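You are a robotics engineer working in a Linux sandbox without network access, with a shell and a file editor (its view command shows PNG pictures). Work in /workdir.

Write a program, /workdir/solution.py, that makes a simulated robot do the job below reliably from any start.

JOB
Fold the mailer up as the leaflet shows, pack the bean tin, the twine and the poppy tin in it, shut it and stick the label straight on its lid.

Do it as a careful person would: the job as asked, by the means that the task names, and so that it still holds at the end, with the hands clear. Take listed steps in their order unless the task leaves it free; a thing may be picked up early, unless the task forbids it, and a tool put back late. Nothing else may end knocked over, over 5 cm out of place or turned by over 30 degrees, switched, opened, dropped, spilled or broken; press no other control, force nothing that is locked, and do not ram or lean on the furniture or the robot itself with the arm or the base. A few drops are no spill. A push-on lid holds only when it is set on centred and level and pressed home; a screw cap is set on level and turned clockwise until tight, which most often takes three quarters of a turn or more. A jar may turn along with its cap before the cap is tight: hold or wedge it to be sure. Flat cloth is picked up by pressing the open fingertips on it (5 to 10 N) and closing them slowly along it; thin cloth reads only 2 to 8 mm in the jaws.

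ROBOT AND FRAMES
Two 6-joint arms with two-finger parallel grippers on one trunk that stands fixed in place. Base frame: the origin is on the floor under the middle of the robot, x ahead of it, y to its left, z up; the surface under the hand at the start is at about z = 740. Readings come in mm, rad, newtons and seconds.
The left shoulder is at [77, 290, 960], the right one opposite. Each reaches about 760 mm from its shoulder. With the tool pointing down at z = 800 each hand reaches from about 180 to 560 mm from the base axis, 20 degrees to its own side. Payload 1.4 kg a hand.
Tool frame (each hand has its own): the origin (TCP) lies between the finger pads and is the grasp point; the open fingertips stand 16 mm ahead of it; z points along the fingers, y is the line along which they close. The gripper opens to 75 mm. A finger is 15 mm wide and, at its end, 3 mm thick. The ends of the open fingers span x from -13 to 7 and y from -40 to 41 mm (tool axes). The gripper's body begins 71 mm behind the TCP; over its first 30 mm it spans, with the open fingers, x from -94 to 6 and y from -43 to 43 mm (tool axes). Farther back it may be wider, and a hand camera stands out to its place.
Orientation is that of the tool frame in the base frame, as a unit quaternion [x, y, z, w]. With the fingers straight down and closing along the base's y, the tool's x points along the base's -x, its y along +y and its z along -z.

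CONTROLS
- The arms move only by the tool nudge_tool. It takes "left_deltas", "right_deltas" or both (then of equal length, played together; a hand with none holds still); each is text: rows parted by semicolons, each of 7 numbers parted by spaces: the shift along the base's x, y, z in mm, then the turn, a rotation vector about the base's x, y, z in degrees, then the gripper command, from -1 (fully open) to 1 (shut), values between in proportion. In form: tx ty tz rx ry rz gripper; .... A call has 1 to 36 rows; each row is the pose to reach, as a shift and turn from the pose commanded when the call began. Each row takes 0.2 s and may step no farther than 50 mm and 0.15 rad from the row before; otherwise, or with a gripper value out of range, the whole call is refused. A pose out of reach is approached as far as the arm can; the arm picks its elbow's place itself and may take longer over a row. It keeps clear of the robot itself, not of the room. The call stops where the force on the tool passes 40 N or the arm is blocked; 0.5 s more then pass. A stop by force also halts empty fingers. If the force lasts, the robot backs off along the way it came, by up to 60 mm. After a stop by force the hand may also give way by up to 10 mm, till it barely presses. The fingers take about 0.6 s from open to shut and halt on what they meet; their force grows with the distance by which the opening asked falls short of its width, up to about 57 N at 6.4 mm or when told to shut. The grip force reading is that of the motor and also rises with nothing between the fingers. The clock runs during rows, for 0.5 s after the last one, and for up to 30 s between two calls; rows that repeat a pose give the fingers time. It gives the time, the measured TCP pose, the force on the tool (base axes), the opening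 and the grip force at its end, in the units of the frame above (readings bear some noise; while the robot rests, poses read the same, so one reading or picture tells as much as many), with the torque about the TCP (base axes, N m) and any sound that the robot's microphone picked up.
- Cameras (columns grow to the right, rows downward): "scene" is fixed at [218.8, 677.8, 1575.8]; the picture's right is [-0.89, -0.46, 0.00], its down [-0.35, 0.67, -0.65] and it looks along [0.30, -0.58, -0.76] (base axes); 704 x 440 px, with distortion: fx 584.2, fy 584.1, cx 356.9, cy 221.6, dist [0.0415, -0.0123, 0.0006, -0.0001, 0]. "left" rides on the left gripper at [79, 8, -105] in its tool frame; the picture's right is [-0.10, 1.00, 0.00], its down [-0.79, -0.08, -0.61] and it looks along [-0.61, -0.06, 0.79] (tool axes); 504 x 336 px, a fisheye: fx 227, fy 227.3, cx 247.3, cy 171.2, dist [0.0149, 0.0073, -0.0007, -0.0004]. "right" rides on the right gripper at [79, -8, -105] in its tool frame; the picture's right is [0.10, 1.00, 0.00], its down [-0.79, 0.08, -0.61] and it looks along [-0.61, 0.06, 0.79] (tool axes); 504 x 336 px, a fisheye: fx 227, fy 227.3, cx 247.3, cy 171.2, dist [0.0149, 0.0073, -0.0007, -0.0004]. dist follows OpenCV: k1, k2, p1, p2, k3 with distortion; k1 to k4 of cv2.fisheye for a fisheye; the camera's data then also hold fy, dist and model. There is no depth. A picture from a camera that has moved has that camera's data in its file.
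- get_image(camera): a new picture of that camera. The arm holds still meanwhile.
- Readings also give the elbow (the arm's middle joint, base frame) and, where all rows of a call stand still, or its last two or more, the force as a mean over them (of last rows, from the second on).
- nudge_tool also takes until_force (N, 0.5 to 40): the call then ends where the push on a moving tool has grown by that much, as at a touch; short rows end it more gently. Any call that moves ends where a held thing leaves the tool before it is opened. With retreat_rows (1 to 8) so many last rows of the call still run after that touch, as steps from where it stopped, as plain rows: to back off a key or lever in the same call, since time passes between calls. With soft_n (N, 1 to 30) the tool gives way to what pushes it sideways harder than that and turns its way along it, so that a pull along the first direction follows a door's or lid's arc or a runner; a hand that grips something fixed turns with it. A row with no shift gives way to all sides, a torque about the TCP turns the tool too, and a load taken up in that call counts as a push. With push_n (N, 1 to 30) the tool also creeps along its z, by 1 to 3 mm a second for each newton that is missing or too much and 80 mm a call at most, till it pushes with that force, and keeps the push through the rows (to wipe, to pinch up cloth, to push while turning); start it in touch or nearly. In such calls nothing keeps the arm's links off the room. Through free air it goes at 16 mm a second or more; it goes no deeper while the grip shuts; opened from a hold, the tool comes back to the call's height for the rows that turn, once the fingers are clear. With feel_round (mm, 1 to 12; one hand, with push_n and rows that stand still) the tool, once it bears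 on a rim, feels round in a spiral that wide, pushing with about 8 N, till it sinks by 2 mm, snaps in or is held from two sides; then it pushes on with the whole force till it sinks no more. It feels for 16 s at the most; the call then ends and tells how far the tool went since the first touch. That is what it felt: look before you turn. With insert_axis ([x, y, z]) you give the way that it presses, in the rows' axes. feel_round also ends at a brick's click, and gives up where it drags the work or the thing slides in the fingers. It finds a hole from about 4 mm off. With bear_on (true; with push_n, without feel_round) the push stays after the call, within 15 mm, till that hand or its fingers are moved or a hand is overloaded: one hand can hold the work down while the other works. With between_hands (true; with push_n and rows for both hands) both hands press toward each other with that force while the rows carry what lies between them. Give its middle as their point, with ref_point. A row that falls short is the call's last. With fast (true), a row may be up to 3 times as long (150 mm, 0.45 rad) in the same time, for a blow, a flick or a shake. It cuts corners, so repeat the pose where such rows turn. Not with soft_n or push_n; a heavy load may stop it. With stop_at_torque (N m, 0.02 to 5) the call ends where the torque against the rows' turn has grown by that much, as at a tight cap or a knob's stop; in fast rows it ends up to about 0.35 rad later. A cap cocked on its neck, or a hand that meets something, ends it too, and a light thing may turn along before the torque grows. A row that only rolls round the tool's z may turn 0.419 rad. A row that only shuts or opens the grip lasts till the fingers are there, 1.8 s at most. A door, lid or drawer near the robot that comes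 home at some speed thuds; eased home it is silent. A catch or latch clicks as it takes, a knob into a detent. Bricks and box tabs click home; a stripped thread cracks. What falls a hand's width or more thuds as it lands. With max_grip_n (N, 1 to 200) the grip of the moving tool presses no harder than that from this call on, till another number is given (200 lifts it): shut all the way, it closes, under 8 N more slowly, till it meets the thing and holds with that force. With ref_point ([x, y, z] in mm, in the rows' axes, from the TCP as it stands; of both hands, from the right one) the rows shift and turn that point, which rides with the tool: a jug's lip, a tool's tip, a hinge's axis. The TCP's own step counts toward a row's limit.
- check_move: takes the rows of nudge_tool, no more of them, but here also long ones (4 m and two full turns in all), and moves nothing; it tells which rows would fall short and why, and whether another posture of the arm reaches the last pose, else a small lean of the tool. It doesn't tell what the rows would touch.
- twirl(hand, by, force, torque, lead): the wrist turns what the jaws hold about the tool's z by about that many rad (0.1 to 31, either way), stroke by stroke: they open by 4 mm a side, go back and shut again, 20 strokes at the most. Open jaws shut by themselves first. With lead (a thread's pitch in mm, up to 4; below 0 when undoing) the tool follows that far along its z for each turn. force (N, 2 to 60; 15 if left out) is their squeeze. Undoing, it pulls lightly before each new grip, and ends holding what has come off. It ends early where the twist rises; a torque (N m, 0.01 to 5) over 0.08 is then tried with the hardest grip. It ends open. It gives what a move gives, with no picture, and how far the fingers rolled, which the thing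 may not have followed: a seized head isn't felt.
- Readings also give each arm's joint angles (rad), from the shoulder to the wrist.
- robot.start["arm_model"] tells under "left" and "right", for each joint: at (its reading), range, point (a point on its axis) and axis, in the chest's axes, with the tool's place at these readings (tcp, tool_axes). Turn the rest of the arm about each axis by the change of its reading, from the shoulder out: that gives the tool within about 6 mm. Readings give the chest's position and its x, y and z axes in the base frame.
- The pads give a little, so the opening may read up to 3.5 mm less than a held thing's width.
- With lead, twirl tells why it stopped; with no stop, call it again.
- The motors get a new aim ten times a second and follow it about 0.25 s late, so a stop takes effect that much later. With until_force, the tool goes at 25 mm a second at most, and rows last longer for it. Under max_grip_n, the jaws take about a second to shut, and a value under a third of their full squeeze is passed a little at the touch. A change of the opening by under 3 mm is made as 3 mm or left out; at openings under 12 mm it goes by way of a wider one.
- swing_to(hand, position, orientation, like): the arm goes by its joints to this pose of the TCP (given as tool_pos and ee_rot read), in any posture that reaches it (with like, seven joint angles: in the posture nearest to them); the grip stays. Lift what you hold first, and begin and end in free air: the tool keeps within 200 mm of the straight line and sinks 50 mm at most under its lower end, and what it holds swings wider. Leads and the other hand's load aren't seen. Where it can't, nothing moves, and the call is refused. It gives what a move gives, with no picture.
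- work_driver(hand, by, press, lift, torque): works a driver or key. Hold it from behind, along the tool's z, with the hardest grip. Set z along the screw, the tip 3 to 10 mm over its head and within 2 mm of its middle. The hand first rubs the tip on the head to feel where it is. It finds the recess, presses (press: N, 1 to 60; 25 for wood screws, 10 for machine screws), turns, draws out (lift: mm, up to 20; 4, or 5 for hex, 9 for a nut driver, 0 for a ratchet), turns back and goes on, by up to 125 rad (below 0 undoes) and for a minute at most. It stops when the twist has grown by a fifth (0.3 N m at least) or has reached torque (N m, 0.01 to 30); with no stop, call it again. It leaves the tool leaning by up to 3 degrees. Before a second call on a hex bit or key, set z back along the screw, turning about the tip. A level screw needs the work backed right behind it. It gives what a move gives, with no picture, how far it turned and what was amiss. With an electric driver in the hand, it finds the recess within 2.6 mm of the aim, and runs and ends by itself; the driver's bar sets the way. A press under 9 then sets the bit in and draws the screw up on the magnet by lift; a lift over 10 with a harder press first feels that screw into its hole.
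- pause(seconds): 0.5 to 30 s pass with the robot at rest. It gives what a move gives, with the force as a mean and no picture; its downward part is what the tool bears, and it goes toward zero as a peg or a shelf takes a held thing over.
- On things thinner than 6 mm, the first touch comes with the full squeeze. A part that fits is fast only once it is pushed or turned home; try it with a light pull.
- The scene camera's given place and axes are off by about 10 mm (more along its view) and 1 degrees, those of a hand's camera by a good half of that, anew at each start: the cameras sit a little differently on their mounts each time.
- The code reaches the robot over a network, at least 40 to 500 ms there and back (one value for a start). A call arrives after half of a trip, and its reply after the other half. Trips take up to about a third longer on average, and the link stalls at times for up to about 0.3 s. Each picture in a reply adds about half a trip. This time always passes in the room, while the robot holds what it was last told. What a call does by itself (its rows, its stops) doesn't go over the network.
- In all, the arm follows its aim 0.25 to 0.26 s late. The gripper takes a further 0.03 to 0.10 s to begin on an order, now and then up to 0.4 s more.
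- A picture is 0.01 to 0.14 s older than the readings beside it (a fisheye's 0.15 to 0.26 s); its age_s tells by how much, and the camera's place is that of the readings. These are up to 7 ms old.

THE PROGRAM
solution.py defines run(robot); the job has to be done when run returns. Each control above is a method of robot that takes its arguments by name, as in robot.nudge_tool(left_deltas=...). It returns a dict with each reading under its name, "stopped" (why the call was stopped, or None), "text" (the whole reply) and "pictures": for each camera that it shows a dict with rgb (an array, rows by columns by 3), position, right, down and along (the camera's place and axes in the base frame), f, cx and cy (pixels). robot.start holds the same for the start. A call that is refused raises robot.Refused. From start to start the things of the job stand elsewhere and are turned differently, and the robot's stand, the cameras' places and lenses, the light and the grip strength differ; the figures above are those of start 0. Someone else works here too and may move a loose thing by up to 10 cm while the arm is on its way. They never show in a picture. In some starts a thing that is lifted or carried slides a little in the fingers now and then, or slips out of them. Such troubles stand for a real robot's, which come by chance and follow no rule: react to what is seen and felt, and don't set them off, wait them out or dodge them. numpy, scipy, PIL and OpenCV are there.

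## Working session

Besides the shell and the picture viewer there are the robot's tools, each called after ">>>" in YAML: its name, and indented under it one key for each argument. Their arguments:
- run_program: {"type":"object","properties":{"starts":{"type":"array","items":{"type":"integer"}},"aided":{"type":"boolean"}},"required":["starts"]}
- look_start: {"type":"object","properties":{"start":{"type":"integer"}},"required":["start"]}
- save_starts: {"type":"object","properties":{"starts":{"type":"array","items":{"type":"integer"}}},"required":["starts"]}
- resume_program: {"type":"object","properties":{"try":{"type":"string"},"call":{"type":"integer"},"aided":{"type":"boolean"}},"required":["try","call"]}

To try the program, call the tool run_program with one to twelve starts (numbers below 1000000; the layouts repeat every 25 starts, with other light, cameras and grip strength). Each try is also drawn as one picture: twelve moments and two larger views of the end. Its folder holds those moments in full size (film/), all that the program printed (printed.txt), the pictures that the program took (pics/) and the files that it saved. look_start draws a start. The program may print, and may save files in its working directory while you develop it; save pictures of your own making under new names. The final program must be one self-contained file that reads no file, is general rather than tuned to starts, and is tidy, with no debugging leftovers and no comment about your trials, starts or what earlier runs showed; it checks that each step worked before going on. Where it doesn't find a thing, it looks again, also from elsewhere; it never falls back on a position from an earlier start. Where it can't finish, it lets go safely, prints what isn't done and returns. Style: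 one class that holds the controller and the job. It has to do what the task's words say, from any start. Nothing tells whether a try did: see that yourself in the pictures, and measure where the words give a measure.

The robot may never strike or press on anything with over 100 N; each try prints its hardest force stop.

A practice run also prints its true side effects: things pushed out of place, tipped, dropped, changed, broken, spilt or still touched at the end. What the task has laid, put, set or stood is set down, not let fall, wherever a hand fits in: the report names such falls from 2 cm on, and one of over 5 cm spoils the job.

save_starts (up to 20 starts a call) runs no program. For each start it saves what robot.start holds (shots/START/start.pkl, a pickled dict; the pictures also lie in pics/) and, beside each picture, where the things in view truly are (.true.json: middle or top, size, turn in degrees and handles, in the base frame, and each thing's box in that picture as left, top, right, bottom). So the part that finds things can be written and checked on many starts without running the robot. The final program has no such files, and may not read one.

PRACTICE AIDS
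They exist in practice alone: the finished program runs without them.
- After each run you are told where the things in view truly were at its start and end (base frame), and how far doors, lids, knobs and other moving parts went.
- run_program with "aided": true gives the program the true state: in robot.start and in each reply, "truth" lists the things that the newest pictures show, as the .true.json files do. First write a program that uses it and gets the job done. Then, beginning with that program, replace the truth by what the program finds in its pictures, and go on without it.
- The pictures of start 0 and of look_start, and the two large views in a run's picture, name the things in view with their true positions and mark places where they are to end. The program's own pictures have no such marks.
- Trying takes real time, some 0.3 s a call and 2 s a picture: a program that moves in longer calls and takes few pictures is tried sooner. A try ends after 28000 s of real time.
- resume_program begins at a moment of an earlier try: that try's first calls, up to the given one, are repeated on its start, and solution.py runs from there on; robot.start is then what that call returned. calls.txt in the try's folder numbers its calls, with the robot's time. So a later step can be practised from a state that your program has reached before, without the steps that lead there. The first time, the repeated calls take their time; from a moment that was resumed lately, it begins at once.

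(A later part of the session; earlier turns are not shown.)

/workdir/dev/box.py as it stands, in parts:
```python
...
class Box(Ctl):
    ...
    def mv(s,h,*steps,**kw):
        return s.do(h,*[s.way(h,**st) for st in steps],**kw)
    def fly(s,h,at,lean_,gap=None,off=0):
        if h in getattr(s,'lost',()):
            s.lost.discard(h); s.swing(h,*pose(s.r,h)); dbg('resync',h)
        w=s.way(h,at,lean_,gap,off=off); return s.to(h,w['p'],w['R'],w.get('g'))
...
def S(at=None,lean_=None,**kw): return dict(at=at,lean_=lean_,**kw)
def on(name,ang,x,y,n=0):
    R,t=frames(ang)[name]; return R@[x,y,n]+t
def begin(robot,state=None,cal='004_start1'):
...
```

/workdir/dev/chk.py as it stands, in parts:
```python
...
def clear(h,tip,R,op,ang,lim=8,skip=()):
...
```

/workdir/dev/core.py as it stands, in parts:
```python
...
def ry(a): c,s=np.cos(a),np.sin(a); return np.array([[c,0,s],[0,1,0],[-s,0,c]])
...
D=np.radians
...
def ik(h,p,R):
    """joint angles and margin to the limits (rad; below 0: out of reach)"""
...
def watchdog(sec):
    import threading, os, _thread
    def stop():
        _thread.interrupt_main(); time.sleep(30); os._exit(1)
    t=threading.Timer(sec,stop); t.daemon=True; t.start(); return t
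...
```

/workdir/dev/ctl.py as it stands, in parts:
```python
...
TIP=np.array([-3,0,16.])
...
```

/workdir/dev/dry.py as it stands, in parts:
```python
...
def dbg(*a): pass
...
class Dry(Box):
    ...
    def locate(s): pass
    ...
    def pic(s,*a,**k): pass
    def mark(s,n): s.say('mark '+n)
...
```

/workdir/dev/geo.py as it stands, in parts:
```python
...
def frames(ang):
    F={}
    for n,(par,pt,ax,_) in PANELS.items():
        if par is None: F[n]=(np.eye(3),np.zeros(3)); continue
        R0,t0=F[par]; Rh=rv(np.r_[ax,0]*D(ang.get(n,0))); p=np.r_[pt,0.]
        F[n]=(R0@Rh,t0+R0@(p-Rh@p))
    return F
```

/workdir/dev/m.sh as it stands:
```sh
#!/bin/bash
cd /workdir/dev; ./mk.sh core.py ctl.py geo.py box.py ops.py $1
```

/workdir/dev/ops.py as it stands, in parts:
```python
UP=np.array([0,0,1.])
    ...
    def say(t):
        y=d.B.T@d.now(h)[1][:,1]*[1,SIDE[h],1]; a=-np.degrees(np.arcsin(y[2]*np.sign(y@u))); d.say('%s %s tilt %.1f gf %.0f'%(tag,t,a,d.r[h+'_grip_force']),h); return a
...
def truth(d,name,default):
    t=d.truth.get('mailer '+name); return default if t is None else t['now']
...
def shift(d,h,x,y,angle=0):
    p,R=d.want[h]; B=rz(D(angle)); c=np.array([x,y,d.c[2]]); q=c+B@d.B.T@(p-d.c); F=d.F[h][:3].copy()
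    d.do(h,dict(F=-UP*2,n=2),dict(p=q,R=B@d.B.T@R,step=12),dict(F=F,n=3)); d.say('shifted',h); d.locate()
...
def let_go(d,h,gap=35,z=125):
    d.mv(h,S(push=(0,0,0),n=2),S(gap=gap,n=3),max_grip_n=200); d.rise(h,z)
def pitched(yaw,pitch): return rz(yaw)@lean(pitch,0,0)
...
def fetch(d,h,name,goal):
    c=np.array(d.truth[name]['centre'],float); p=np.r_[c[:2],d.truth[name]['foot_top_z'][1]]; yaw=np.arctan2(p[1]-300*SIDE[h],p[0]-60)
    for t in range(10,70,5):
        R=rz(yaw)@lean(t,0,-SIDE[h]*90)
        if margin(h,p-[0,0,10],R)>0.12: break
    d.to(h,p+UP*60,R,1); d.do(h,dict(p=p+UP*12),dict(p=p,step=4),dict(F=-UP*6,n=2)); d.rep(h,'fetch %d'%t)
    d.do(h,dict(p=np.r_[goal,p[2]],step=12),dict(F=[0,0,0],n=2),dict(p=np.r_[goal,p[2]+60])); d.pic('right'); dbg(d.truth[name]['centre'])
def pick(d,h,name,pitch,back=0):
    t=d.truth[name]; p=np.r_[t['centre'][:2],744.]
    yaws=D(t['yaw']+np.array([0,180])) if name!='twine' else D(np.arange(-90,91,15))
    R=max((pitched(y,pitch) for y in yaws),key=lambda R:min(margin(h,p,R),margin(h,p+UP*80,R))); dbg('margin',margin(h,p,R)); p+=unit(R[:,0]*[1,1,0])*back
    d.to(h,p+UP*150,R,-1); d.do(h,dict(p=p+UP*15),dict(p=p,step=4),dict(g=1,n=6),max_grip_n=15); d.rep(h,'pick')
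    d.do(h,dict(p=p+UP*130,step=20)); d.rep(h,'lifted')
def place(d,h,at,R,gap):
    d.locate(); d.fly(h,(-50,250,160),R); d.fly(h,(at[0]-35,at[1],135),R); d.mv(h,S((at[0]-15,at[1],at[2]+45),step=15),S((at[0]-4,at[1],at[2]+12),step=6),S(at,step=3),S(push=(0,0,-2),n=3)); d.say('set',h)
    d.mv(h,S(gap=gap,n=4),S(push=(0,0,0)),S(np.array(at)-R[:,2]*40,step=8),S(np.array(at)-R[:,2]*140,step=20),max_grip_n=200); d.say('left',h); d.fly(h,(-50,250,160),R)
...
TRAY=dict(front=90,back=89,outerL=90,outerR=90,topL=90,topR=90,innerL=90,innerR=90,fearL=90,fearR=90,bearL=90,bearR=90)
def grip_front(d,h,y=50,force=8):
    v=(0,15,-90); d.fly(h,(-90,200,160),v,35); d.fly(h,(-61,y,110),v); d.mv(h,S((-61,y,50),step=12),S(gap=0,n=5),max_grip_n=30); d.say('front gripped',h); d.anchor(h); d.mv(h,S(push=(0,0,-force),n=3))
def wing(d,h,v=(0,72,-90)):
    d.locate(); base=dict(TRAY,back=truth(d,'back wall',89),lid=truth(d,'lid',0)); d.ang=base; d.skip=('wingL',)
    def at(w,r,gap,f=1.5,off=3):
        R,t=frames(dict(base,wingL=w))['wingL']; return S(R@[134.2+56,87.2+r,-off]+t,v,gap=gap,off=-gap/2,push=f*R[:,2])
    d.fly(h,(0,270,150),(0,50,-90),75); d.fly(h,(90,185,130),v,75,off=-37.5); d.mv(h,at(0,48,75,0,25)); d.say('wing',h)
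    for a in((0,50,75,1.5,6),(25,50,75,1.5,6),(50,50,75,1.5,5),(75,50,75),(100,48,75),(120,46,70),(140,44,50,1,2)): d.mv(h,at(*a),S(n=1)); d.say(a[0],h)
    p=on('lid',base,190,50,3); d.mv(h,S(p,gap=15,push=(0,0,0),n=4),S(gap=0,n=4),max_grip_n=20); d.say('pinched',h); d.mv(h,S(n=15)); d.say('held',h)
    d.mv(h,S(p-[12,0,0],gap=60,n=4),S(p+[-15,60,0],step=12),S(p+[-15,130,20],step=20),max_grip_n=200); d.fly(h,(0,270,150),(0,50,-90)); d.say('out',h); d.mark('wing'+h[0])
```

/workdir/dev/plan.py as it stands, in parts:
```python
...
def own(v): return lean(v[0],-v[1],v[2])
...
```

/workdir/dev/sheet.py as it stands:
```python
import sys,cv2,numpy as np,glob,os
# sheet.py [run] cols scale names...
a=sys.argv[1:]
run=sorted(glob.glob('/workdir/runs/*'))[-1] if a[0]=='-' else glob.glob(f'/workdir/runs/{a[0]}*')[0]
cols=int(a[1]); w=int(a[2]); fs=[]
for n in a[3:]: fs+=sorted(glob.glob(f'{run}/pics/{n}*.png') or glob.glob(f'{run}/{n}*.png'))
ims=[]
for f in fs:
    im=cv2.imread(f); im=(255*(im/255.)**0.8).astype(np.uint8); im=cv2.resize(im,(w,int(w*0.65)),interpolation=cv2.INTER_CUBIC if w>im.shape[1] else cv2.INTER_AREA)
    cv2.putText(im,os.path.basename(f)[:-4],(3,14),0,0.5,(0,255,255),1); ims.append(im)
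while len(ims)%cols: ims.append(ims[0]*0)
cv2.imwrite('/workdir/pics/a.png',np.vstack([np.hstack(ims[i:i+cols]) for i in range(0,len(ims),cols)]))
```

```bash
cd /workdir/dev; sed -i "s/(0,270,150),(0,50,-90)/(0,250,160),(10,40,-75)/g" ops.py; python dry.py "d.ang=TRAY;wing(d,'right')" "[(388,-55),(388,0),(388,55)]" | grep -v lid; python - <<'E'
from plan import *
for Y in(185,137,50):
  for v in((0,72,-90),(10,72,-80),(0,60,-90),(10,60,-80)):
    for y in(55,0): print(Y,v,y,np.round(ik('left',np.array([388+90,y+Y,871.])-own(v)@TIP,own(v))[0],2))
E
```

```text
box 388 -55
   wing ikr:-0.21
   out ikr:-0.20
box 388 0
box 388 55
185 (0, 72, -90) 55 [-0.2  1.   1.2  1.6  0.4 -2.2]
185 (0, 72, -90) 0 [-0.1  0.8  1.4  1.2  0.3 -1.9]
185 (10, 72, -80) 55 [-0.2  0.8  1.5  1.2  0.3 -1.9]
185 (10, 72, -80) 0 [-0.1  0.7  1.7  0.7  0.3 -1.5]
185 (0, 60, -90) 55 [-0.2  0.8  1.3  1.3  0.6 -1.9]
185 (0, 60, -90) 0 [-0.1  0.7  1.5  1.1  0.5 -1.7]
185 (10, 60, -80) 55 [-0.2  0.6  1.6  1.   0.5 -1.6]
185 (10, 60, -80) 0 [-0.1  0.6  1.7  0.7  0.5 -1.3]
137 (0, 72, -90) 55 [-0.1  0.8  1.4  1.3  0.3 -2. ]
137 (0, 72, -90) 0 [ 0.   0.7  1.6  0.8  0.3 -1.6]
137 (10, 72, -80) 55 [-0.1  0.7  1.7  0.8  0.3 -1.5]
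137 (10, 72, -80) 0 [ 0.   0.6  1.9  0.3  0.3 -1.1]
137 (0, 60, -90) 55 [-0.1  0.7  1.5  1.1  0.5 -1.7]
137 (0, 60, -90) 0 [ 0.1  0.7  1.6  0.8  0.5 -1.4]
137 (10, 60, -80) 55 [-0.1  0.6  1.7  0.7  0.5 -1.4]
137 (10, 60, -80) 0 [ 0.1  0.5  1.8  0.4  0.6 -1.1]
50 (0, 72, -90) 55 [ 0.1  0.7  1.7  0.6  0.3 -1.3]
50 (0, 72, -90) 0 [ 0.2  0.7  1.8  0.2  0.4 -1. ]
50 (10, 72, -80) 55 [ 0.1  0.6  1.9  0.   0.4 -0.9]
50 (10, 72, -80) 0 [ 0.2  0.6  2.  -0.2  0.5 -0.6]
50 (0, 60, -90) 55 [ 0.1  0.6  1.6  0.7  0.5 -1.3]
50 (0, 60, -90) 0 [ 0.3  0.6  1.6  0.5  0.6 -1.1]
50 (10, 60, -80) 55 [ 0.1  0.5  1.9  0.3  0.6 -1. ]
50 (10, 60, -80) 0 [ 0.3  0.5  1.9  0.1  0.7 -0.8]
```

```bash
cd /workdir/dev; python - <<'E'
s=open('ops.py').read()
s=s.replace("def wing(d,h,v=(0,72,-90)):","def wing(d,h,v=(5,60,-85)):")
s=s.replace("87.2+r,-off]+t,v,gap=gap","87.2+r,-off]+t,(np.interp(w,[25,110],[5,0]),np.interp(w,[25,110],[60,72]),np.interp(w,[25,110],[-85,-90])),gap=gap")
s=s.replace("S(p+[-15,130,20],step=20)","S(p+[-15,130,20],v,step=20)")
open('ops.py','w').write(s)
E
python dry.py "d.ang=TRAY;wing(d,'right')" "[(388,-55),(388,0),(388,55)]" | grep -v lid
cat > e12.py <<'E'
def run(robot):
    watchdog(1200); h='right'
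    d=begin(robot,'047/248'); d.fly(h,(100,300,160),(10,0,-60)); fetch(d,h,'twine',(510,-370)); pick(d,h,'twine',12); place(d,h,(-25,0,5),pitched(0,12),64); d.mark('packed')
    dbg([(k,t['centre'],t['yaw'],t['tilt']) for k,t in d.truth.items() if k in('mailer','twine','bean tin','poppy tin')])
    grip_front(d,'left'); wing(d,'right'); let_go(d,'left'); d.fly('left',(-50,250,170),(10,20,-75)); grip_front(d,'right'); wing(d,'left')
E
./m.sh e12.py; tail -2 ../runs/047_start1/calls.txt
```

```text
box 388 -55
box 388 0
box 388 55
247 642.5 s nudge_tool
248 644.7 s nudge_tool
```

>>> resume_program:
  try: "047_start1"
  call: 248
  aided: true

```text
start 1: the program ran to its end; ended at 776 s after 52 calls; force stops 0; side effects: seed box front is still touched; picture: runs/048_start1/film.png
truly, at the start (base frame, mm): mailer middle [372.0, -52.0, 741.0], turned -90.0 degrees; bean tin middle [578.0, -306.0, 748.0], turned -135.0 degrees; mailer inside top [376.0, -52.0, 743.0], turned -90.0 degrees; twine middle [727.0, -370.0, 749.0], turned 165.0 degrees; poppy tin middle [491.0, -406.0, 748.0], turned 135.0 degrees; label middle [456.0, 309.0, 815.0], turned -59.0 degrees; mailer left front ear middle [276.0, 71.0, 741.0], turned to -0.0 degrees (shut 90.0, open 0.0); mailer front wall middle [275.0, -52.0, 741.0], turned to 0.0 degrees (shut 90.0, open 0.0); mailer left outer wall middle [373.0, 83.0, 741.0], turned to 0.0 degrees (shut 90.0, open 0.0); mailer left wall top middle [373.0, 123.0, 741.0], turned to 0.0 degrees (shut 90.0, open 0.0); mailer left inner wall middle [373.0, 162.0, 741.0], turned to 0.0 degrees (shut 90.0, open 0.0); mailer left back ear middle [469.0, 70.0, 741.0], turned to 0.0 degrees (shut 90.0, open 0.0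); mailer right front ear middle [275.0, -175.0, 741.0], turned to -0.0 degrees (shut 90.0, open 0.0); mailer back wall middle [470.0, -53.0, 741.0], turned to -0.0 degrees (shut 90.0, open 0.0); mailer right outer wall middle [372.0, -187.0, 741.0], turned to 0.0 degrees (shut 90.0, open 0.0); mailer right wall top middle [372.0, -227.0, 741.0], turned to 0.0 degrees (shut 90.0, open 0.0)
truly, at the end (base frame, mm): mailer middle [385.0, -56.0, 742.0], turned -91.0 degrees; bean tin middle [415.0, -12.0, 751.0], turned -91.0 degrees; mailer inside top [389.0, -56.0, 743.0], turned -91.0 degrees; twine middle [353.0, -52.0, 752.0], turned 163.0 degrees; poppy tin middle [413.0, -97.0, 751.0], turned -91.0 degrees; label middle [456.0, 309.0, 815.0], turned -59.0 degrees; mailer front wall middle [323.0, -55.0, 778.0], turned to 89.9 degrees (shut 90.0, open 0.0); mailer right wall top middle [383.0, -151.0, 815.0], turned to 82.3 degrees (shut 90.0, open 0.0); mailer right inner wall middle [383.0, -147.0, 779.0], turned to 97.1 degrees (shut 90.0, open 0.0); mailer right outer wall middle [383.0, -154.0, 778.0], turned to 89.7 degrees (shut 90.0, open 0.0); mailer right lid wing middle [420.0, -138.0, 875.0], turned to 100.8 degrees (shut 90.0, open 0.0); mailer back wall middle [447.0, -57.0, 778.0], turned to 89.4 degrees (shut 90.0, open 0.0); mailer left front ear middle [353.0, 40.0, 777.0], turned to 89.6 degrees (shut 90.0, open 0.0); mailer lid middle [448.0, -57.0, 874.0], turned to -0.6 degrees (shut 90.0, open 0.0); mailer left inner wall middle [386.0, 36.0, 779.0], turned to 97.4 degrees (shut 90.0, open 0.0); mailer left wall top middle [386.0, 39.0, 815.0], turned to 81.9 degrees (shut 90.0, open 0.0)
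truly, parts that move: mailer left front ear turns from 90 (shut) to 0 (open) degrees: -0 at the start, -0 to 89.6 on the way, 89.6 at the end; mailer front wall turns from 90 (shut) to 0 (open) degrees: 0 at the start, 0 to 90.6 on the way, 89.9 at the end; mailer left outer wall turns from 90 (shut) to 0 (open) degrees: 0 at the start, 0 to 89.7 on the way, 89.7 at the end; mailer left wall top turns from 90 (shut) to 0 (open) degrees: 0 at the start, 0 to 81.9 on the way, 81.9 at the end; mailer left inner wall turns from 90 (shut) to 0 (open) degrees: 0 at the start, 0 to 97.5 on the way, 97.4 at the end; mailer left back ear turns from 90 (shut) to 0 (open) degrees: 0 at the start, 0 to 0 on the way, 0 at the end; mailer right front ear turns from 90 (shut) to 0 (open) degrees: -0 at the start, -0 to 90 on the way, 89.6 at the end; mailer back wall turns from 90 (shut) to 0 (open) degrees: -0 at the start, -0 to 91.1 on the way, 89.4 at the end
```

```bash
cd /workdir; cat $(ls -d runs/* | tail -1)/dbg.txt | cut -c1-250 | head -50
```

```text
251 fetch 10 right at [ 610.3 -379.3  754.9] err [-2.7  0.7 -3.1] [-0.5  0.6  0.2] F [0.7, -0.8, 8.5] op 0.0
[526.0, -372.0, 749.0]
margin 0.7590173886242968
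255 pick right at [ 523.5 -375.4  741. ] err [-2.5 -3.4 -3. ] [-0.2  0.3 -0.7] F [-1.3, 0.6, 3.8] op 53.2
256 lifted right at [ 528.3 -374.5  874. ] err [ 2.3 -2.5  0. ] [-0.3 -0.8 -0.6] F [0.6, -1.3, -3.5] op 53.2
259 680s set r at [-28.  -1.  20.] err [-3. -1. 15.] F [-6. -5. 13.] op 52 lid=-1 
260 684s left r at [-50.  -4. 148.] err [ 4. -4.  6.] F [ 0. -2. -3.] op 64  
MARK packed call 261
[('mailer', [389.0, -55.0, 741.0], -90.0, 0), ('bean tin', [418.0, -11.0, 751.0], -90.0, 0), ('twine', [354.0, -51.0, 768.0], 156.0, 43), ('poppy tin', [418.0, -96.0, 751.0], -90.0, 0)]
264 696s front gripped l at [-61.  52.  45.] err [-0.  2. -5.] F [0. 2. 4.] op 2  
268 704s wing r at [123. 136. 126.] err [-4. -3. -2.] F [10. -4. -1.] op 75  (389, -55, 742, 0, 0)
269 706s 0 r at [101. 140. 127.] err [-6. -0. -1.] F [11. -2. -1.] op 75 Rlidwing=5 
270 708s 25 r at [ 84. 137. 129.] err [-2. -1. -0.] F [10. -6. -2.] op 75 back=91 Rlidwing=13 (389, -56, 742, 0, 1)
271 710s 50 r at [ 70. 129. 128.] err [ 3.  4. -2.] F [10. -5. -2.] op 75 Rlidwing=29 
272 712s 75 r at [ 56. 106. 129.] err [ 2.  2. -1.] F [ 9. -6. -1.] op 75 lid=4 Rlidwing=66 (389, -55, 742, 0, 1)
273 713s 100 r at [ 52.  82. 125.] err [-2.  0. -6.] F [-0. -4.  3.] op 75 lid=1 Rlidwing=98 (389, -55, 742, 0, 0)
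274 715s 120 r at [ 54.  66. 124.] err [-4. -1. -6.] F [ 0. -3.  3.] op 70 lid=-1 Rlidwing=117 
275 717s 140 r at [ 57.  54. 127.] err [-2. -1. -3.] F [ 8. -5. -2.] op 50 back=89 lid=-3 Rlidwing=136 (389, -55, 741, 0, 0)
276 721s pinched r at [ 59.  50. 124.] err [-2.  0. -5.] F [-4. -0.  3.] op 7 lid=0 Rlidwing=172 
277 725s held r at [ 59.  50. 124.] err [-2.  0. -5.] F [-4. -2.  4.] op 7  
279 730s out r at [ -1. 245. 165.] err [-1. -5.  5.] F [ 6. -3.  1.] op 60  (389, -55, 742, 0, 0)
MARK wingr call 279
285 744s front gripped r at [-65.  48.  45.] err [-4. -2. -5.] F [-1.  0.  2.] op 3 Rlidwing=101 (385, -56, 742, -1, 0)
289 751s wing l at [121. 137. 128.] err [-3. -2. -1.] F [11.  1. -2.] op 75 Linner=97 
290 752s 0 l at [ 98. 141. 126.] err [-7.  1. -3.] F [10.  2. -2.] op 75 Llidwing=5 lid=3 
291 754s 25 l at [ 83. 140. 127.] err [-1.  1. -1.] F [11.  2. -3.] op 75 back=91 front=91 Llidwing=13 (385, -56, 742, -1, 1)
292 756s 50 l at [ 68. 130. 127.] err [ 4.  4. -2.] F [10.  3. -3.] op 75 Llidwing=31 lid=6 
293 758s 75 l at [ 56. 107. 129.] err [ 4.  3. -0.] F [10.  2. -2.] op 75 Llidwing=65 lid=4 
294 759s 100 l at [ 49.  84. 126.] err [-2.  2. -3.] F [0. 3. 4.] op 75 Llidwing=96 lid=1 (385, -56, 742, -1, 0)
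295 761s 120 l at [ 57.  67. 127.] err [ 1.  0. -2.] F [-8.  4.  3.] op 70 Llidwing=119 lid=-1 
296 763s 140 l at [ 58.  57. 127.] err [ 1.  2. -3.] F [-8.  6.  3.] op 50 back=89 Llidwing=136 lid=-3 
297 767s pinched l at [ 59.  50. 127.] err [ 0.  0. -2.] F [-8.  6.  2.] op 7 Llidwing=172 lid=0 (385, -56, 741, -1, 0)
298 770s held l at [ 59.  50. 127.] err [ 1.  0. -2.] F [-6.  5.  2.] op 7  
300 776s out l at [ -2. 246. 165.] err [-2. -4.  5.] F [ 6. -0.  0.] op 60  (385, -56, 742, -1, 0)
MARK wingl call 300
```

```bash
cd /workdir/dev; cat >> ops.py <<'E'
def tuck(d,h,top=105,y=15,s=30):
    d.locate(); base=dict(TRAY,wingL=95,wingR=95,back=truth(d,'back wall',89),lid=truth(d,'lid',0)); d.ang=base; d.skip=('tuck',); R0=own((0,35,-90))
    def at(t,out=0,f=4,**kw):
        R=ry(D(90-base['back']-t))@R0; p=on('tuck',dict(base,tuck=t),253.7+s,y); F=-UP*f
        return S(p-R[:,2]*out,R,push=F,twist=np.cross(on('lid',base,253.7,y)-p,F)/1000,**kw)
    d.fly(h,(-20,220,290),(10,35,-85),45); d.mv(h,at(0,70,0,step=25),at(0,0,0,step=10),S(gap=0,n=5),max_grip_n=20); d.say('tuck gripped',h)
    for t in(0,20,45,70,90,top): d.mv(h,at(t),S(n=1)); d.say(t,h)
    d.mv(h,S(n=5),at(65,0,2),at(60,0,0),S(gap=45,n=3),at(60,80,0,step=20),max_grip_n=200); d.say('out',h); d.mark('tuck')
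def shut(d,h,y=10,s=40):
    d.locate(); base=dict(TRAY,wingL=95,wingR=95,back=truth(d,'back wall',89)); d.skip=('tuck','lid'); t0=truth(d,'tuck flap',60); l0=truth(d,'lid',0)
    def at(l,t,gap,f,a,off=2,**kw):
        R,p=frames(dict(base,lid=l,tuck=t))['tuck']; u=frames(dict(base,lid=l))['lid'][0][:,0]
        return S(R@[253.7+s,y,-off]+p,ry(D(-a))@own((0,15,-90)),gap=gap,off=-gap/2,push=-f*u,**kw)
    d.mv(h,at(l0,t0,75,0,20,45,step=25),at(l0,t0,75,0,15,8,step=8)); d.say('over',h)
    for a in((l0,t0+5,75,2,15),(3,85,75,3,12),(10,100,75,3,8),(20,110,75,3,3),(30,113,75,3,0)): d.mv(h,at(*a),S(n=1)); d.say(a[:2],h)
    d.mv(h,at(30,113,45,1,0,n=3),S(gap=25,n=5),max_grip_n=6); d.say('corner',h); d.mark('corner'); gap=d.r[h+'_opening']
    for l in(40,50,57,63,68):
        st=at(l,113,gap,0,l-30); st['gap']=gap-15; st['push']=-UP*1.5; d.mv(h,st,S(n=1)); d.say(l,h)
    d.mark('entered')
E
python dry.py "tuck(d,'right');d.ang=dict(TRAY,wingL=95,wingR=95,tuck=60);d.r['right_opening']=45;shut(d,'right')" "[(388,-55),(388,0)]"
```

```text
box 388 -55
   tuck gripped ikr:0.04
   90 ikr:-0.17
   105 ikr:-0.69
   out ikr:-0.69
box 388 0
   90 ikr:-0.05
   105 ikr:-0.52
   out ikr:-0.52
```

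```bash
cd /workdir/dev; python - <<'E'
from plan import *
base=dict(back=89)
for inw,ro in((35,-90),(50,-90),(65,-90),(80,-90),(35,90),(50,90),(65,90),(80,90)):
  print(inw,ro)
  for y0 in(55,):
    for t in(0,45,90,110):
      R=ry(D(-t))@own((0,inw,ro)); p=on('tuck',dict(base,tuck=t),253.7+30,30)
      q,m=ik('left',np.array([388,y0,741.5])+p-R@TIP,R); print('   ',t,np.round(q,2),round(m,2))
E
```

```text
35 -90
    0 [ 0.3  0.5  1.2  1.2  1.  -1.1] 0.37
    45 [ 0.5 -0.1  2.3 -0.   1.4 -1.2] 0.74
    90 [ 0.7  0.5  2.8 -1.8  1.6 -1.6] -0.24
    110 [ 0.6  1.1  2.6 -2.4  1.6 -1.8] -0.86
50 -90
    0 [ 0.2  0.4  1.4  1.   0.7 -1.2] 0.56
    45 [ 0.4 -0.1  2.4 -0.2  1.  -1.3] 0.67
    90 [ 0.4  0.5  2.8 -1.8  1.1 -1.6] -0.25
    110 [ 0.4  1.   2.6 -2.3  1.1 -1.7] -0.81
65 -90
    0 [ 0.2  0.4  1.6  0.8  0.5 -1.2] 0.43
    45 [ 0.2  0.   2.4 -0.3  0.6 -1.3] 0.58
    90 [ 0.3  0.6  2.7 -1.7  0.7 -1.6] -0.17
    110 [ 0.3  0.9  2.6 -2.2  0.7 -1.7] -0.66
80 -90
    0 [ 0.1  0.4  1.8  0.4  0.2 -1. ] 0.17
    45 [ 0.1  0.2  2.4 -0.6  0.3 -1.2] 0.25
    90 [ 0.1  0.6  2.6 -1.6  0.3 -1.6] -0.06
    110 [ 0.1  0.8  2.5 -2.   0.3 -1.7] -0.43
35 90
    0 [0.2 0.5 1.5 1.1 1.  1.8] 0.25
    45 [ 0.3  0.   2.4 -0.1  1.2  1.8] 0.28
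    90 [ 0.3  0.5  2.8 -1.7  1.3  1.6] -0.2
    110 [ 0.3  1.   2.6 -2.3  1.2  1.5] -0.79
50 90
    0 [0.1 0.5 1.6 0.9 0.7 1.8] 0.3
    45 [ 0.2  0.1  2.3 -0.2  0.8  1.7] 0.34
    90 [ 0.2  0.6  2.6 -1.6  0.9  1.6] -0.1
    110 [ 0.2  0.9  2.5 -2.1  0.9  1.5] -0.6
65 90
    0 [0.1 0.5 1.7 0.7 0.4 1.8] 0.3
    45 [ 0.1  0.3  2.3 -0.4  0.5  1.7] 0.35
    90 [ 0.1  0.6  2.5 -1.5  0.5  1.6] 0.03
    110 [ 0.1  0.8  2.4 -1.9  0.5  1.5] -0.4
80 90
    0 [0.1 0.6 1.9 0.3 0.2 2. ] 0.1
    45 [ 0.1  0.6  2.1 -0.6  0.2  1.8] 0.2
    90 [ 0.1  0.7  2.2 -1.4  0.2  1.6] 0.17
    110 [ 0.1  0.8  2.2 -1.7  0.2  1.5] -0.15
```

```bash
cd /workdir/dev; python - <<'E'
from plan import *
base=dict(front=90,back=89,outerL=90,outerR=90,topL=90,topR=90,innerL=90,innerR=90,fearL=90,fearR=90,bearL=90,bearR=90,wingL=95,wingR=95)
for inw,ro in((75,90),(80,90),(90,90),(100,90),(80,-90),(90,-90),(100,-90)):
  for y0 in(0,-55,-110):
    out=[]
    for t in(0,30,60,90,105):
      R=ry(D(-t))@own((0,inw,ro)); a=dict(base,tuck=t); p=on('tuck',a,253.7+42,62)
      q,m=ik('left',np.array([388,y0,741.5])+p-R@TIP,R); c=clear('left',p,R,3,a,30,('tuck',)); k=min(c,key=c.get) if c else ''
      out.append('%.2f(%.1f %.1f) %s %.0f'%(m,q[3],q[5],k,c.get(k,30)))
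    print(inw,ro,y0,' | '.join(out))
E
```

```text
75 90 0 0.02(0.3 2.0) f+/lid 16 | 0.13(-0.3 1.9) f+/lid 16 | 0.30(-0.9 1.8) f+/wingL 11 | 0.10(-1.4 1.6) f+/wingL 4 | -0.15(-1.7 1.5) f+/wingL -0
75 90 -55 -0.32(-0.1 2.4) f+/lid 16 | -0.07(-0.5 2.1) f+/lid 16 | 0.20(-1.0 1.9) f+/wingL 11 | 0.13(-1.4 1.6) f+/wingL 4 | -0.06(-1.6 1.4) f+/wingL -0
75 90 -110 -0.52(-0.3 2.6) f+/lid 16 | -0.19(-0.6 2.2) f+/lid 16 | 0.14(-1.0 1.9) f+/wingL 11 | 0.19(-1.3 1.6) f+/wingL 4 | 0.02(-1.5 1.4) f+/wingL -0
80 90 0 -0.16(0.0 2.2) f+/lid 12 | 0.03(-0.5 2.0) f+/lid 12 | 0.25(-0.9 1.8) f+/wingL 9 | 0.14(-1.4 1.6) f+/wingL 3 | -0.06(-1.6 1.5) f+/wingL -1
80 90 -55 -0.51(-0.4 2.6) f+/lid 12 | -0.18(-0.7 2.2) f+/lid 12 | 0.16(-1.0 1.9) f+/wingL 9 | 0.18(-1.4 1.6) f+/wingL 3 | 0.03(-1.5 1.4) f+/wingL -1
80 90 -110 -0.68(-0.6 2.7) f+/lid 12 | -0.28(-0.8 2.3) f+/lid 12 | 0.11(-1.0 2.0) f+/wingL 9 | 0.23(-1.3 1.6) f+/wingL 3 | 0.11(-1.4 1.4) f+/wingL -1
90 90 0 -1.08(-1.3 3.1) f+/lid 4 | -0.56(-1.3 2.6) f+/lid 4 | -0.04(-1.3 2.1) f+/wingL 4 | 0.11(-1.3 1.6) f+/wingL -0 | 0.11(-1.3 1.3) f+/wingL -2
90 90 -55 -1.08(-1.3 3.1) f+/lid 4 | -0.56(-1.3 2.6) f+/lid 4 | -0.04(-1.3 2.1) f+/wingL 4 | 0.24(-1.3 1.6) f+/wingL -0 | 0.24(-1.3 1.3) f+/wingL -2
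90 90 -110 -1.08(-1.2 3.1) f+/lid 4 | -0.56(-1.2 2.6) f+/lid 4 | -0.04(-1.2 2.1) f+/wingL 4 | 0.32(-1.2 1.6) f+/wingL -0 | 0.32(-1.2 1.3) f+/wingL -2
100 90 0 -0.71(-2.2 -2.3) f+/lid -1 | -0.92(-2.5 -2.5) f+/lid -3 | -1.16(-2.7 -2.7) f+/lid -4 | -2.27(-3.8 -1.6) f+/lid -5 | 0.01(1.2 -0.6) f+/lid -6
100 90 -55 -0.57(-1.9 -2.6) f+/lid -1 | -0.97(-2.0 -3.0) f+/lid -3 | -0.62(-1.9 2.7) f+/lid -4 | 0.07(-1.2 1.6) f+/lid -5 | 0.08(-0.7 0.9) f+/lid -6
100 90 -110 -0.71(-1.7 -2.8) f+/lid -1 | -0.98(-1.7 3.0) f+/lid -3 | -0.36(-1.6 2.4) f+/lid -4 | 0.18(-1.1 1.6) f+/lid -5 | 0.20(-0.9 1.1) f+/lid -6
80 -90 0 0.20(0.2 -0.8) f+/lid 30 | 0.28(-0.4 -1.0) f+/lid 30 | 0.35(-1.0 -1.3) f-/wingL 21 | -0.08(-1.6 -1.6) f-/wingL 8 | -0.35(-1.9 -1.7) f-/wingL -0
80 -90 -55 0.31(-0.2 -0.5) f+/lid 30 | 0.42(-0.6 -0.8) f+/lid 30 | 0.50(-1.0 -1.2) f-/wingL 21 | -0.03(-1.6 -1.6) f-/wingL 8 | -0.24(-1.8 -1.8) f-/wingL -0
80 -90 -110 0.42(-0.3 -0.4) f+/lid 30 | 0.55(-0.6 -0.8) f+/lid 30 | 0.50(-1.0 -1.2) f-/wingL 21 | 0.05(-1.5 -1.6) f-/wingL 8 | -0.14(-1.7 -1.8) f-/wingL -0
90 -90 0 0.11(-1.0 -0.0)  30 | 0.12(-1.1 -0.5)  30 | 0.14(-1.3 -1.0) f-/wingL 18 | 0.01(-1.5 -1.6) f-/wingL 6 | -0.07(-1.6 -1.8) f-/wingL -1
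90 -90 -55 0.24(-1.0 -0.0)  30 | 0.27(-1.1 -0.5)  30 | 0.24(-1.3 -1.0) f-/wingL 18 | 0.05(-1.5 -1.6) f-/wingL 6 | -0.03(-1.6 -1.8) f-/wingL -1
90 -90 -110 0.36(-1.0 -0.0)  30 | 0.41(-1.1 -0.5)  30 | 0.29(-1.2 -1.0) f-/wingL 18 | 0.11(-1.4 -1.6) f-/wingL 6 | 0.04(-1.5 -1.8) f-/wingL -1
100 -90 0 -0.64(-2.2 0.9) f+/lid 27 | -1.01(-2.5 0.7) f+/lid 27 | -1.42(-3.0 0.6) f-/wingL 15 | -2.61(-4.1 1.6) f-/wingL 5 | -0.40(1.0 2.5) f-/wingL -1
100 -90 -55 -0.26(-1.8 0.6) f+/lid 27 | -0.43(-2.0 0.1) f+/lid 27 | -0.41(-1.9 -0.5) f-/wingL 15 | 0.09(-1.4 -1.6) f-/wingL 5 | -0.10(-1.0 -2.2) f-/wingL -1
100 -90 -110 -0.04(-1.6 0.4) f+/lid 27 | -0.14(-1.7 -0.1) f+/lid 27 | -0.08(-1.6 -0.8) f-/wingL 15 | 0.19(-1.4 -1.6) f-/wingL 5 | 0.07(-1.2 -2.0) f-/wingL -1
```

```bash
cd /workdir/dev; python - <<'E'
from plan import *
base=dict(front=90,back=89,outerL=90,outerR=90,topL=90,topR=90,innerL=90,innerR=90,fearL=90,fearR=90,bearL=90,bearR=90,wingL=95,wingR=95)
for x0 in(388,450):
 for inw,ro in((35,-90),(55,-90),(70,-90)):
  for y0 in(55,-55):
    out=[]
    for l,t in((0,0),(0,60),(0,80),(-10,95),(-15,105),(-20,115)):
      R=ry(D(-t-l))@own((0,inw,ro)); a=dict(base,tuck=t,lid=l); p=on('tuck',a,253.7+30,30)
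      q,m=ik('left',np.array([x0,y0,741.5])+p-R@TIP,R); c=clear('left',p,R,3,a,30,('tuck',)); k=min(c,key=c.get) if c else ''
      out.append('%.2f %s %.0f'%(m,k,c.get(k,30)))
    print(x0,inw,ro,y0,' | '.join(out))
E
```

```text
388 35 -90 55 0.37 f+/lid 18 | 0.48 f+/lid 18 | 0.22 f+/lid 18 | 0.02 f-/wingL 11 | -0.18 f-/wingL 6 | -0.34 f-/wingL 1
388 35 -90 -55 0.28 f+/lid 18 | 0.77 f+/lid 18 | 0.37 f+/lid 18 | 0.21 f-/wingL 11 | 0.05 f-/wingL 6 | -0.09 f-/wingL 1
388 55 -90 55 0.61 f+/lid 17 | 0.44 f+/lid 17 | 0.15 f-/wingL 13 | -0.00 f-/wingL 2 | -0.15 f-/wingL -9 | -0.29 f-/wingL -11
388 55 -90 -55 0.72 f+/lid 17 | 0.64 f+/lid 17 | 0.25 f-/wingL 13 | 0.13 f-/wingL 2 | 0.01 f-/wingL -9 | -0.09 f-/wingL -11
388 70 -90 55 0.34 f+/lid 18 | 0.49 f+/lid 18 | 0.15 f-/wingL 8 | 0.05 f-/wingL -1 | -0.06 f-/wingL -8 | -0.17 f-/wingL -11
388 70 -90 -55 0.49 f+/lid 18 | 0.63 f+/lid 18 | 0.20 f-/wingL 8 | 0.13 f-/wingL -1 | 0.05 f-/wingL -8 | -0.02 f-/wingL -11
450 35 -90 55 0.09 f+/lid 18 | 0.68 f+/lid 18 | 0.31 f+/lid 18 | 0.15 f-/wingL 11 | -0.01 f-/wingL 6 | -0.15 f-/wingL 1
450 35 -90 -55 -0.21 f+/lid 18 | 0.83 f+/lid 18 | 0.45 f+/lid 18 | 0.32 f-/wingL 11 | 0.18 f-/wingL 6 | 0.05 f-/wingL 1
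450 55 -90 55 0.42 f+/lid 17 | 0.67 f+/lid 17 | 0.28 f-/wingL 13 | 0.16 f-/wingL 2 | 0.03 f-/wingL -9 | -0.09 f-/wingL -11
450 55 -90 -55 0.30 f+/lid 17 | 0.79 f+/lid 17 | 0.36 f-/wingL 13 | 0.27 f-/wingL 2 | 0.16 f-/wingL -9 | 0.06 f-/wingL -11
450 70 -90 55 0.34 f+/lid 18 | 0.47 f+/lid 18 | 0.30 f-/wingL 8 | 0.22 f-/wingL -1 | 0.12 f-/wingL -8 | 0.02 f-/wingL -11
450 70 -90 -55 0.46 f+/lid 18 | 0.74 f+/lid 18 | 0.34 f-/wingL 8 | 0.28 f-/wingL -1 | 0.21 f-/wingL -8 | 0.14 f-/wingL -11
```

```bash
cd /workdir/dev; python - <<'E'
s=open('ops.py').read()
s=s.replace("def tuck(d,h,top=105,y=15,s=30):","def tuck(d,h,top=102,y=15,s=30):")
s=s.replace("""        R=ry(D(90-base['back']-t))@R0; p=on('tuck',dict(base,tuck=t),253.7+s,y); F=-UP*f
        return S(p-R[:,2]*out,R,push=F,twist=np.cross(on('lid',base,253.7,y)-p,F)/1000,**kw)""","""        a=dict(base,tuck=t,lid=np.interp(t,[65,top],[base['lid'],-14])); R=ry(D(90-base['back']-t-a['lid']))@R0; p=on('tuck',a,253.7+s,y); F=-UP*f
        return S(p-R[:,2]*out,R,push=F,twist=np.cross(on('lid',a,253.7,y)-p,F)/1000,**kw)""")
s=s.replace("d.mv(h,S(n=5),at(65,0,2),at(60,0,0),","d.mv(h,S(n=5),at(80,0,3),at(65,0,2),at(58,0,0),").replace("at(60,80,0,step=20)","at(58,80,0,step=20)")
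s=s.replace("d.fly(h,(-20,220,290),(10,35,-85),45); d.mv(h,at(0,70,0,step=25),","d.fly(h,(-20,220,290),(10,45,-85),45); d.mv(h,S((60,90,275),(0,45,-90),step=25),")
open('ops.py','w').write(s)
E
python dry.py "d.fly('left',(0,250,160),(10,40,-75));d.ang=dict(TRAY,wingL=95,wingR=95);tuck(d,'left');d.ang=dict(TRAY,wingL=95,wingR=95,tuck=60);d.r['left_opening']=45;shut(d,'left')" "[(388,-55),(420,-60)]"
cat > e12.py <<'E'
def run(robot):
    watchdog(1200); h='left'
    d=begin(robot,'048/wingl'); d.locate(); shift(d,'right',415,-60); let_go(d,'right'); d.fly('right',(-70,270,170),(10,20,-75)); d.mark('free')
    tuck(d,h); d.pic('scene'); shut(d,h); d.pic('scene'); d.pic('left'); d.pic('right')
E
./m.sh e12.py
```

```text
box 388 -55
   90 l:f+/lid:3 l:f-/lid:3
   102 l:f+/lid:-2 l:f-/lid:-2 l:body/wingL:9
   out l:f+/lid:-2 l:f-/lid:-2 l:body/wingL:9
   over ikl:-0.00
box 420 -60
   tuck gripped ikl:0.00
   0 ikl:0.00
   90 l:f+/lid:3 l:f-/lid:3
   102 l:f+/lid:-2 l:f-/lid:-2 l:body/wingL:9
   out l:f+/lid:-2 l:f-/lid:-2 l:body/wingL:9
   over ikl:0.00
   (0, 65) ikl:0.00
   (3, 85) ikl:0.00
   (10, 100) ikl:0.00
   (20, 110) ikl:0.00
   (30, 113) ikl:0.01
```

```bash
cd /workdir/dev; sed -i "s/ry(D(-a))@own((0,15,-90))/ry(D(-a))@own((0,25,-90))/" ops.py; sed -i "s/shift(d,'right',415,-60); //" e12.py; python dry.py "d.fly('left',(0,250,160),(10,40,-75));tuck(d,'left');d.ang=None;d.r['left_opening']=45;shut(d,'left')" "[(385,-55)]" | grep ik; ./m.sh e12.py
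```

```text
(no output)
```

>>> resume_program:
  try: "048_start1"
  call: 300
  aided: true

```text
start 1: the program ran to its end; ended at 839 s after 28 calls; force stops 0; side effects: seed box lid is still touched; seed box flap is still touched; picture: runs/049_start1/film.png
truly, at the start (base frame, mm): mailer middle [372.0, -52.0, 741.0], turned -90.0 degrees; bean tin middle [578.0, -306.0, 748.0], turned -135.0 degrees; mailer inside top [376.0, -52.0, 743.0], turned -90.0 degrees; twine middle [727.0, -370.0, 749.0], turned 165.0 degrees; poppy tin middle [491.0, -406.0, 748.0], turned 135.0 degrees; label middle [456.0, 309.0, 815.0], turned -59.0 degrees; mailer left front ear middle [276.0, 71.0, 741.0], turned to -0.0 degrees (shut 90.0, open 0.0); mailer front wall middle [275.0, -52.0, 741.0], turned to 0.0 degrees (shut 90.0, open 0.0); mailer left outer wall middle [373.0, 83.0, 741.0], turned to 0.0 degrees (shut 90.0, open 0.0); mailer left wall top middle [373.0, 123.0, 741.0], turned to 0.0 degrees (shut 90.0, open 0.0); mailer left inner wall middle [373.0, 162.0, 741.0], turned to 0.0 degrees (shut 90.0, open 0.0); mailer left back ear middle [469.0, 70.0, 741.0], turned to 0.0 degrees (shut 90.0, open 0.0); mailer right front ear middle [275.0, -175.0, 741.0], turned to -0.0 degrees (shut 90.0, open 0.0); mailer back wall middle [470.0, -53.0, 741.0], turned to -0.0 degrees (shut 90.0, open 0.0); mailer right outer wall middle [372.0, -187.0, 741.0], turned to 0.0 degrees (shut 90.0, open 0.0); mailer right wall top middle [372.0, -227.0, 741.0], turned to 0.0 degrees (shut 90.0, open 0.0)
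truly, at the end (base frame, mm): mailer middle [407.0, -56.0, 741.0], turned -94.0 degrees; twine middle [373.0, -51.0, 752.0], turned 161.0 degrees; label middle [456.0, 309.0, 815.0], turned -59.0 degrees; mailer tuck flap middle [329.0, -51.0, 799.0], turned to 59.3 degrees (shut 90.0, open 0.0); mailer front wall middle [345.0, -52.0, 778.0], turned to 89.9 degrees (shut 90.0, open 0.0); mailer lid middle [407.0, -56.0, 820.0], turned to 83.5 degrees (shut 90.0, open 0.0); mailer left lid wing middle [410.0, 26.0, 793.0], turned to 101.0 degrees (shut 90.0, open 0.0); mailer left front ear middle [379.0, 41.0, 777.0], turned to 89.6 degrees (shut 90.0, open 0.0); mailer left wall top middle [413.0, 39.0, 815.0], turned to 82.0 degrees (shut 90.0, open 0.0); mailer left inner wall middle [413.0, 35.0, 779.0], turned to 97.4 degrees (shut 90.0, open 0.0); mailer left outer wall middle [413.0, 42.0, 778.0], turned to 89.7 degrees (shut 90.0, open 0.0); mailer right lid wing middle [399.0, -137.0, 793.0], turned to 100.6 degrees (shut 90.0, open 0.0); mailer right wall top middle [401.0, -151.0, 815.0], turned to 82.3 degrees (shut 90.0, open 0.0); mailer back wall middle [468.0, -60.0, 778.0], turned to 91.0 degrees (shut 90.0, open 0.0); mailer right outer wall middle [400.0, -154.0, 778.0], turned to 89.7 degrees (shut 90.0, open 0.0); label feeder middle [488.0, 328.0, 777.0], turned -59.0 degrees
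truly, parts that move: mailer left front ear turns from 90 (shut) to 0 (open) degrees: -0 at the start, -0 to 89.6 on the way, 89.6 at the end; mailer front wall turns from 90 (shut) to 0 (open) degrees: 0 at the start, 0 to 90.6 on the way, 89.9 at the end; mailer left outer wall turns from 90 (shut) to 0 (open) degrees: 0 at the start, 0 to 89.7 on the way, 89.7 at the end; mailer left wall top turns from 90 (shut) to 0 (open) degrees: 0 at the start, 0 to 82 on the way, 82 at the end; mailer left inner wall turns from 90 (shut) to 0 (open) degrees: 0 at the start, 0 to 97.5 on the way, 97.4 at the end; mailer left back ear turns from 90 (shut) to 0 (open) degrees: 0 at the start, 0 to 0 on the way, 0 at the end; mailer right front ear turns from 90 (shut) to 0 (open) degrees: -0 at the start, -0 to -0 on the way, -0 at the end; mailer back wall turns from 90 (shut) to 0 (open) degrees: -0 at the start, -0 to 91.1 on the way, 91 at the end
```

```bash
cd /workdir; cat $(ls -d runs/* | tail -1)/dbg.txt | cut -c1-200 | head -50; python dev/sheet.py - 2 600 '*'
```

```text
MARK free call 303
305 792s tuck gripped l at [ 64.  13. 223.] err [-1. -2.  0.] F [-7.  6.  0.] op 2 Llidwing=101 
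306 793s 0 l at [ 65.  13. 222.] err [-0. -2. -1.] F [-1.  2.  4.] op 2  
307 795s 20 l at [ 39.  15. 220.] err [-16.  -0.  -1.] F [ 6. -5.  7.] op 2 lid=6 tuckflap=10 (384, -55, 742, -2, 0)
308 797s 45 l at [ 31.  14. 215.] err [-13.  -1.   1.] F [ 3. -2.  6.] op 2 tuckflap=36 (384, -55, 742, -2, 1)
309 800s 70 l at [ 39.  13. 202.] err [-2. -2. -2.] F [1. 1. 9.] op 2 tuckflap=68 (384, -55, 747, -2, 5)
310 801s 90 l at [ 52.  13. 193.] err [-2. -2. -3.] F [-1. -2.  9.] op 2 lid=4 tuckflap=85 (385, -55, 751, -2, 9)
311 803s 102 l at [ 63.  13. 188.] err [ 1. -2. -1.] F [-3.  3.  9.] op 2 tuckflap=96 (386, -55, 754, -2, 12)
312 808s out l at [-16.  60. 255.] err [-1. -1. 10.] F [ 6. -4.  1.] op 45 lid=0 tuckflap=52 (385, -55, 741, -2, 0)
MARK tuck call 312
314 812s over l at [ 72.  10. 232.] err [-1. -0. -2.] F [11. -9.  4.] op 75 lid=2 tuckflap=44 (386, -55, 741, -2, 0)
315 814s (-0.4, 56.7) l at [ 63.  13. 222.] err [-4.  3. -4.] F [ 9. -6.  4.] op 75 lid=4 tuckflap=56 (386, -54, 741, -2, 0)
316 815s (3, 85) l at [ 47.  13. 203.] err [-5.  3. -0.] F [ 9. -6.  6.] op 75 back=91 lid=10 tuckflap=78 
317 817s (10, 100) l at [ 37.  13. 185.] err [-3.  3.  1.] F [-1.  2.  8.] op 75 lid=16 tuckflap=97 
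318 819s (20, 110) l at [ 15.  14. 161.] err [-11.   4.  -2.] F [-3. -1.  7.] op 75 lid=31 tuckflap=100 
319 821s (30, 113) l at [  6.  10. 140.] err [-8.  0. -5.] F [0. 1. 6.] op 75 lid=38 tuckflap=94 (399, -56, 741, -4, 0)
320 826s corner l at [ -2.  10. 151.] err [-1.  0.  5.] F [ 4. -2.  3.] op 26 lid=43 tuckflap=89 (406, -58, 741, -5, 0)
MARK corner call 320
   >> 321 ['stopped in row 3 (left hand): the held thing left the tool; the commanded pose is now the measured one']
321 829s 40 l at [-19.  11. 136.] err [0. 0. 0.] F [-1.  1.  0.] op 15 lid=58 tuckflap=60 (410, -58, 741, -5, 0)
322 831s 50 l at [-36.  14. 115.] err [-5.  4. -2.] F [ 5. -5.  1.] op 15 lid=69 tuckflap=57 (404, -55, 741, -4, 0)
323 833s 57 l at [-40.  14. 103.] err [-3.  4. -1.] F [ 6. -6.  0.] op 12 lid=75 
324 835s 63 l at [-43.  15.  87.] err [-4.  5. -8.] F [1. 1. 6.] op 15 lid=82 (405, -55, 741, -4, 0)
325 837s 68 l at [-41.  13.  85.] err [-0.  3. -1.] F [-0.  1.  7.] op 10 back=74 tuckflap=59 (407, -56, 741, -4, 0)
MARK entered call 325
```

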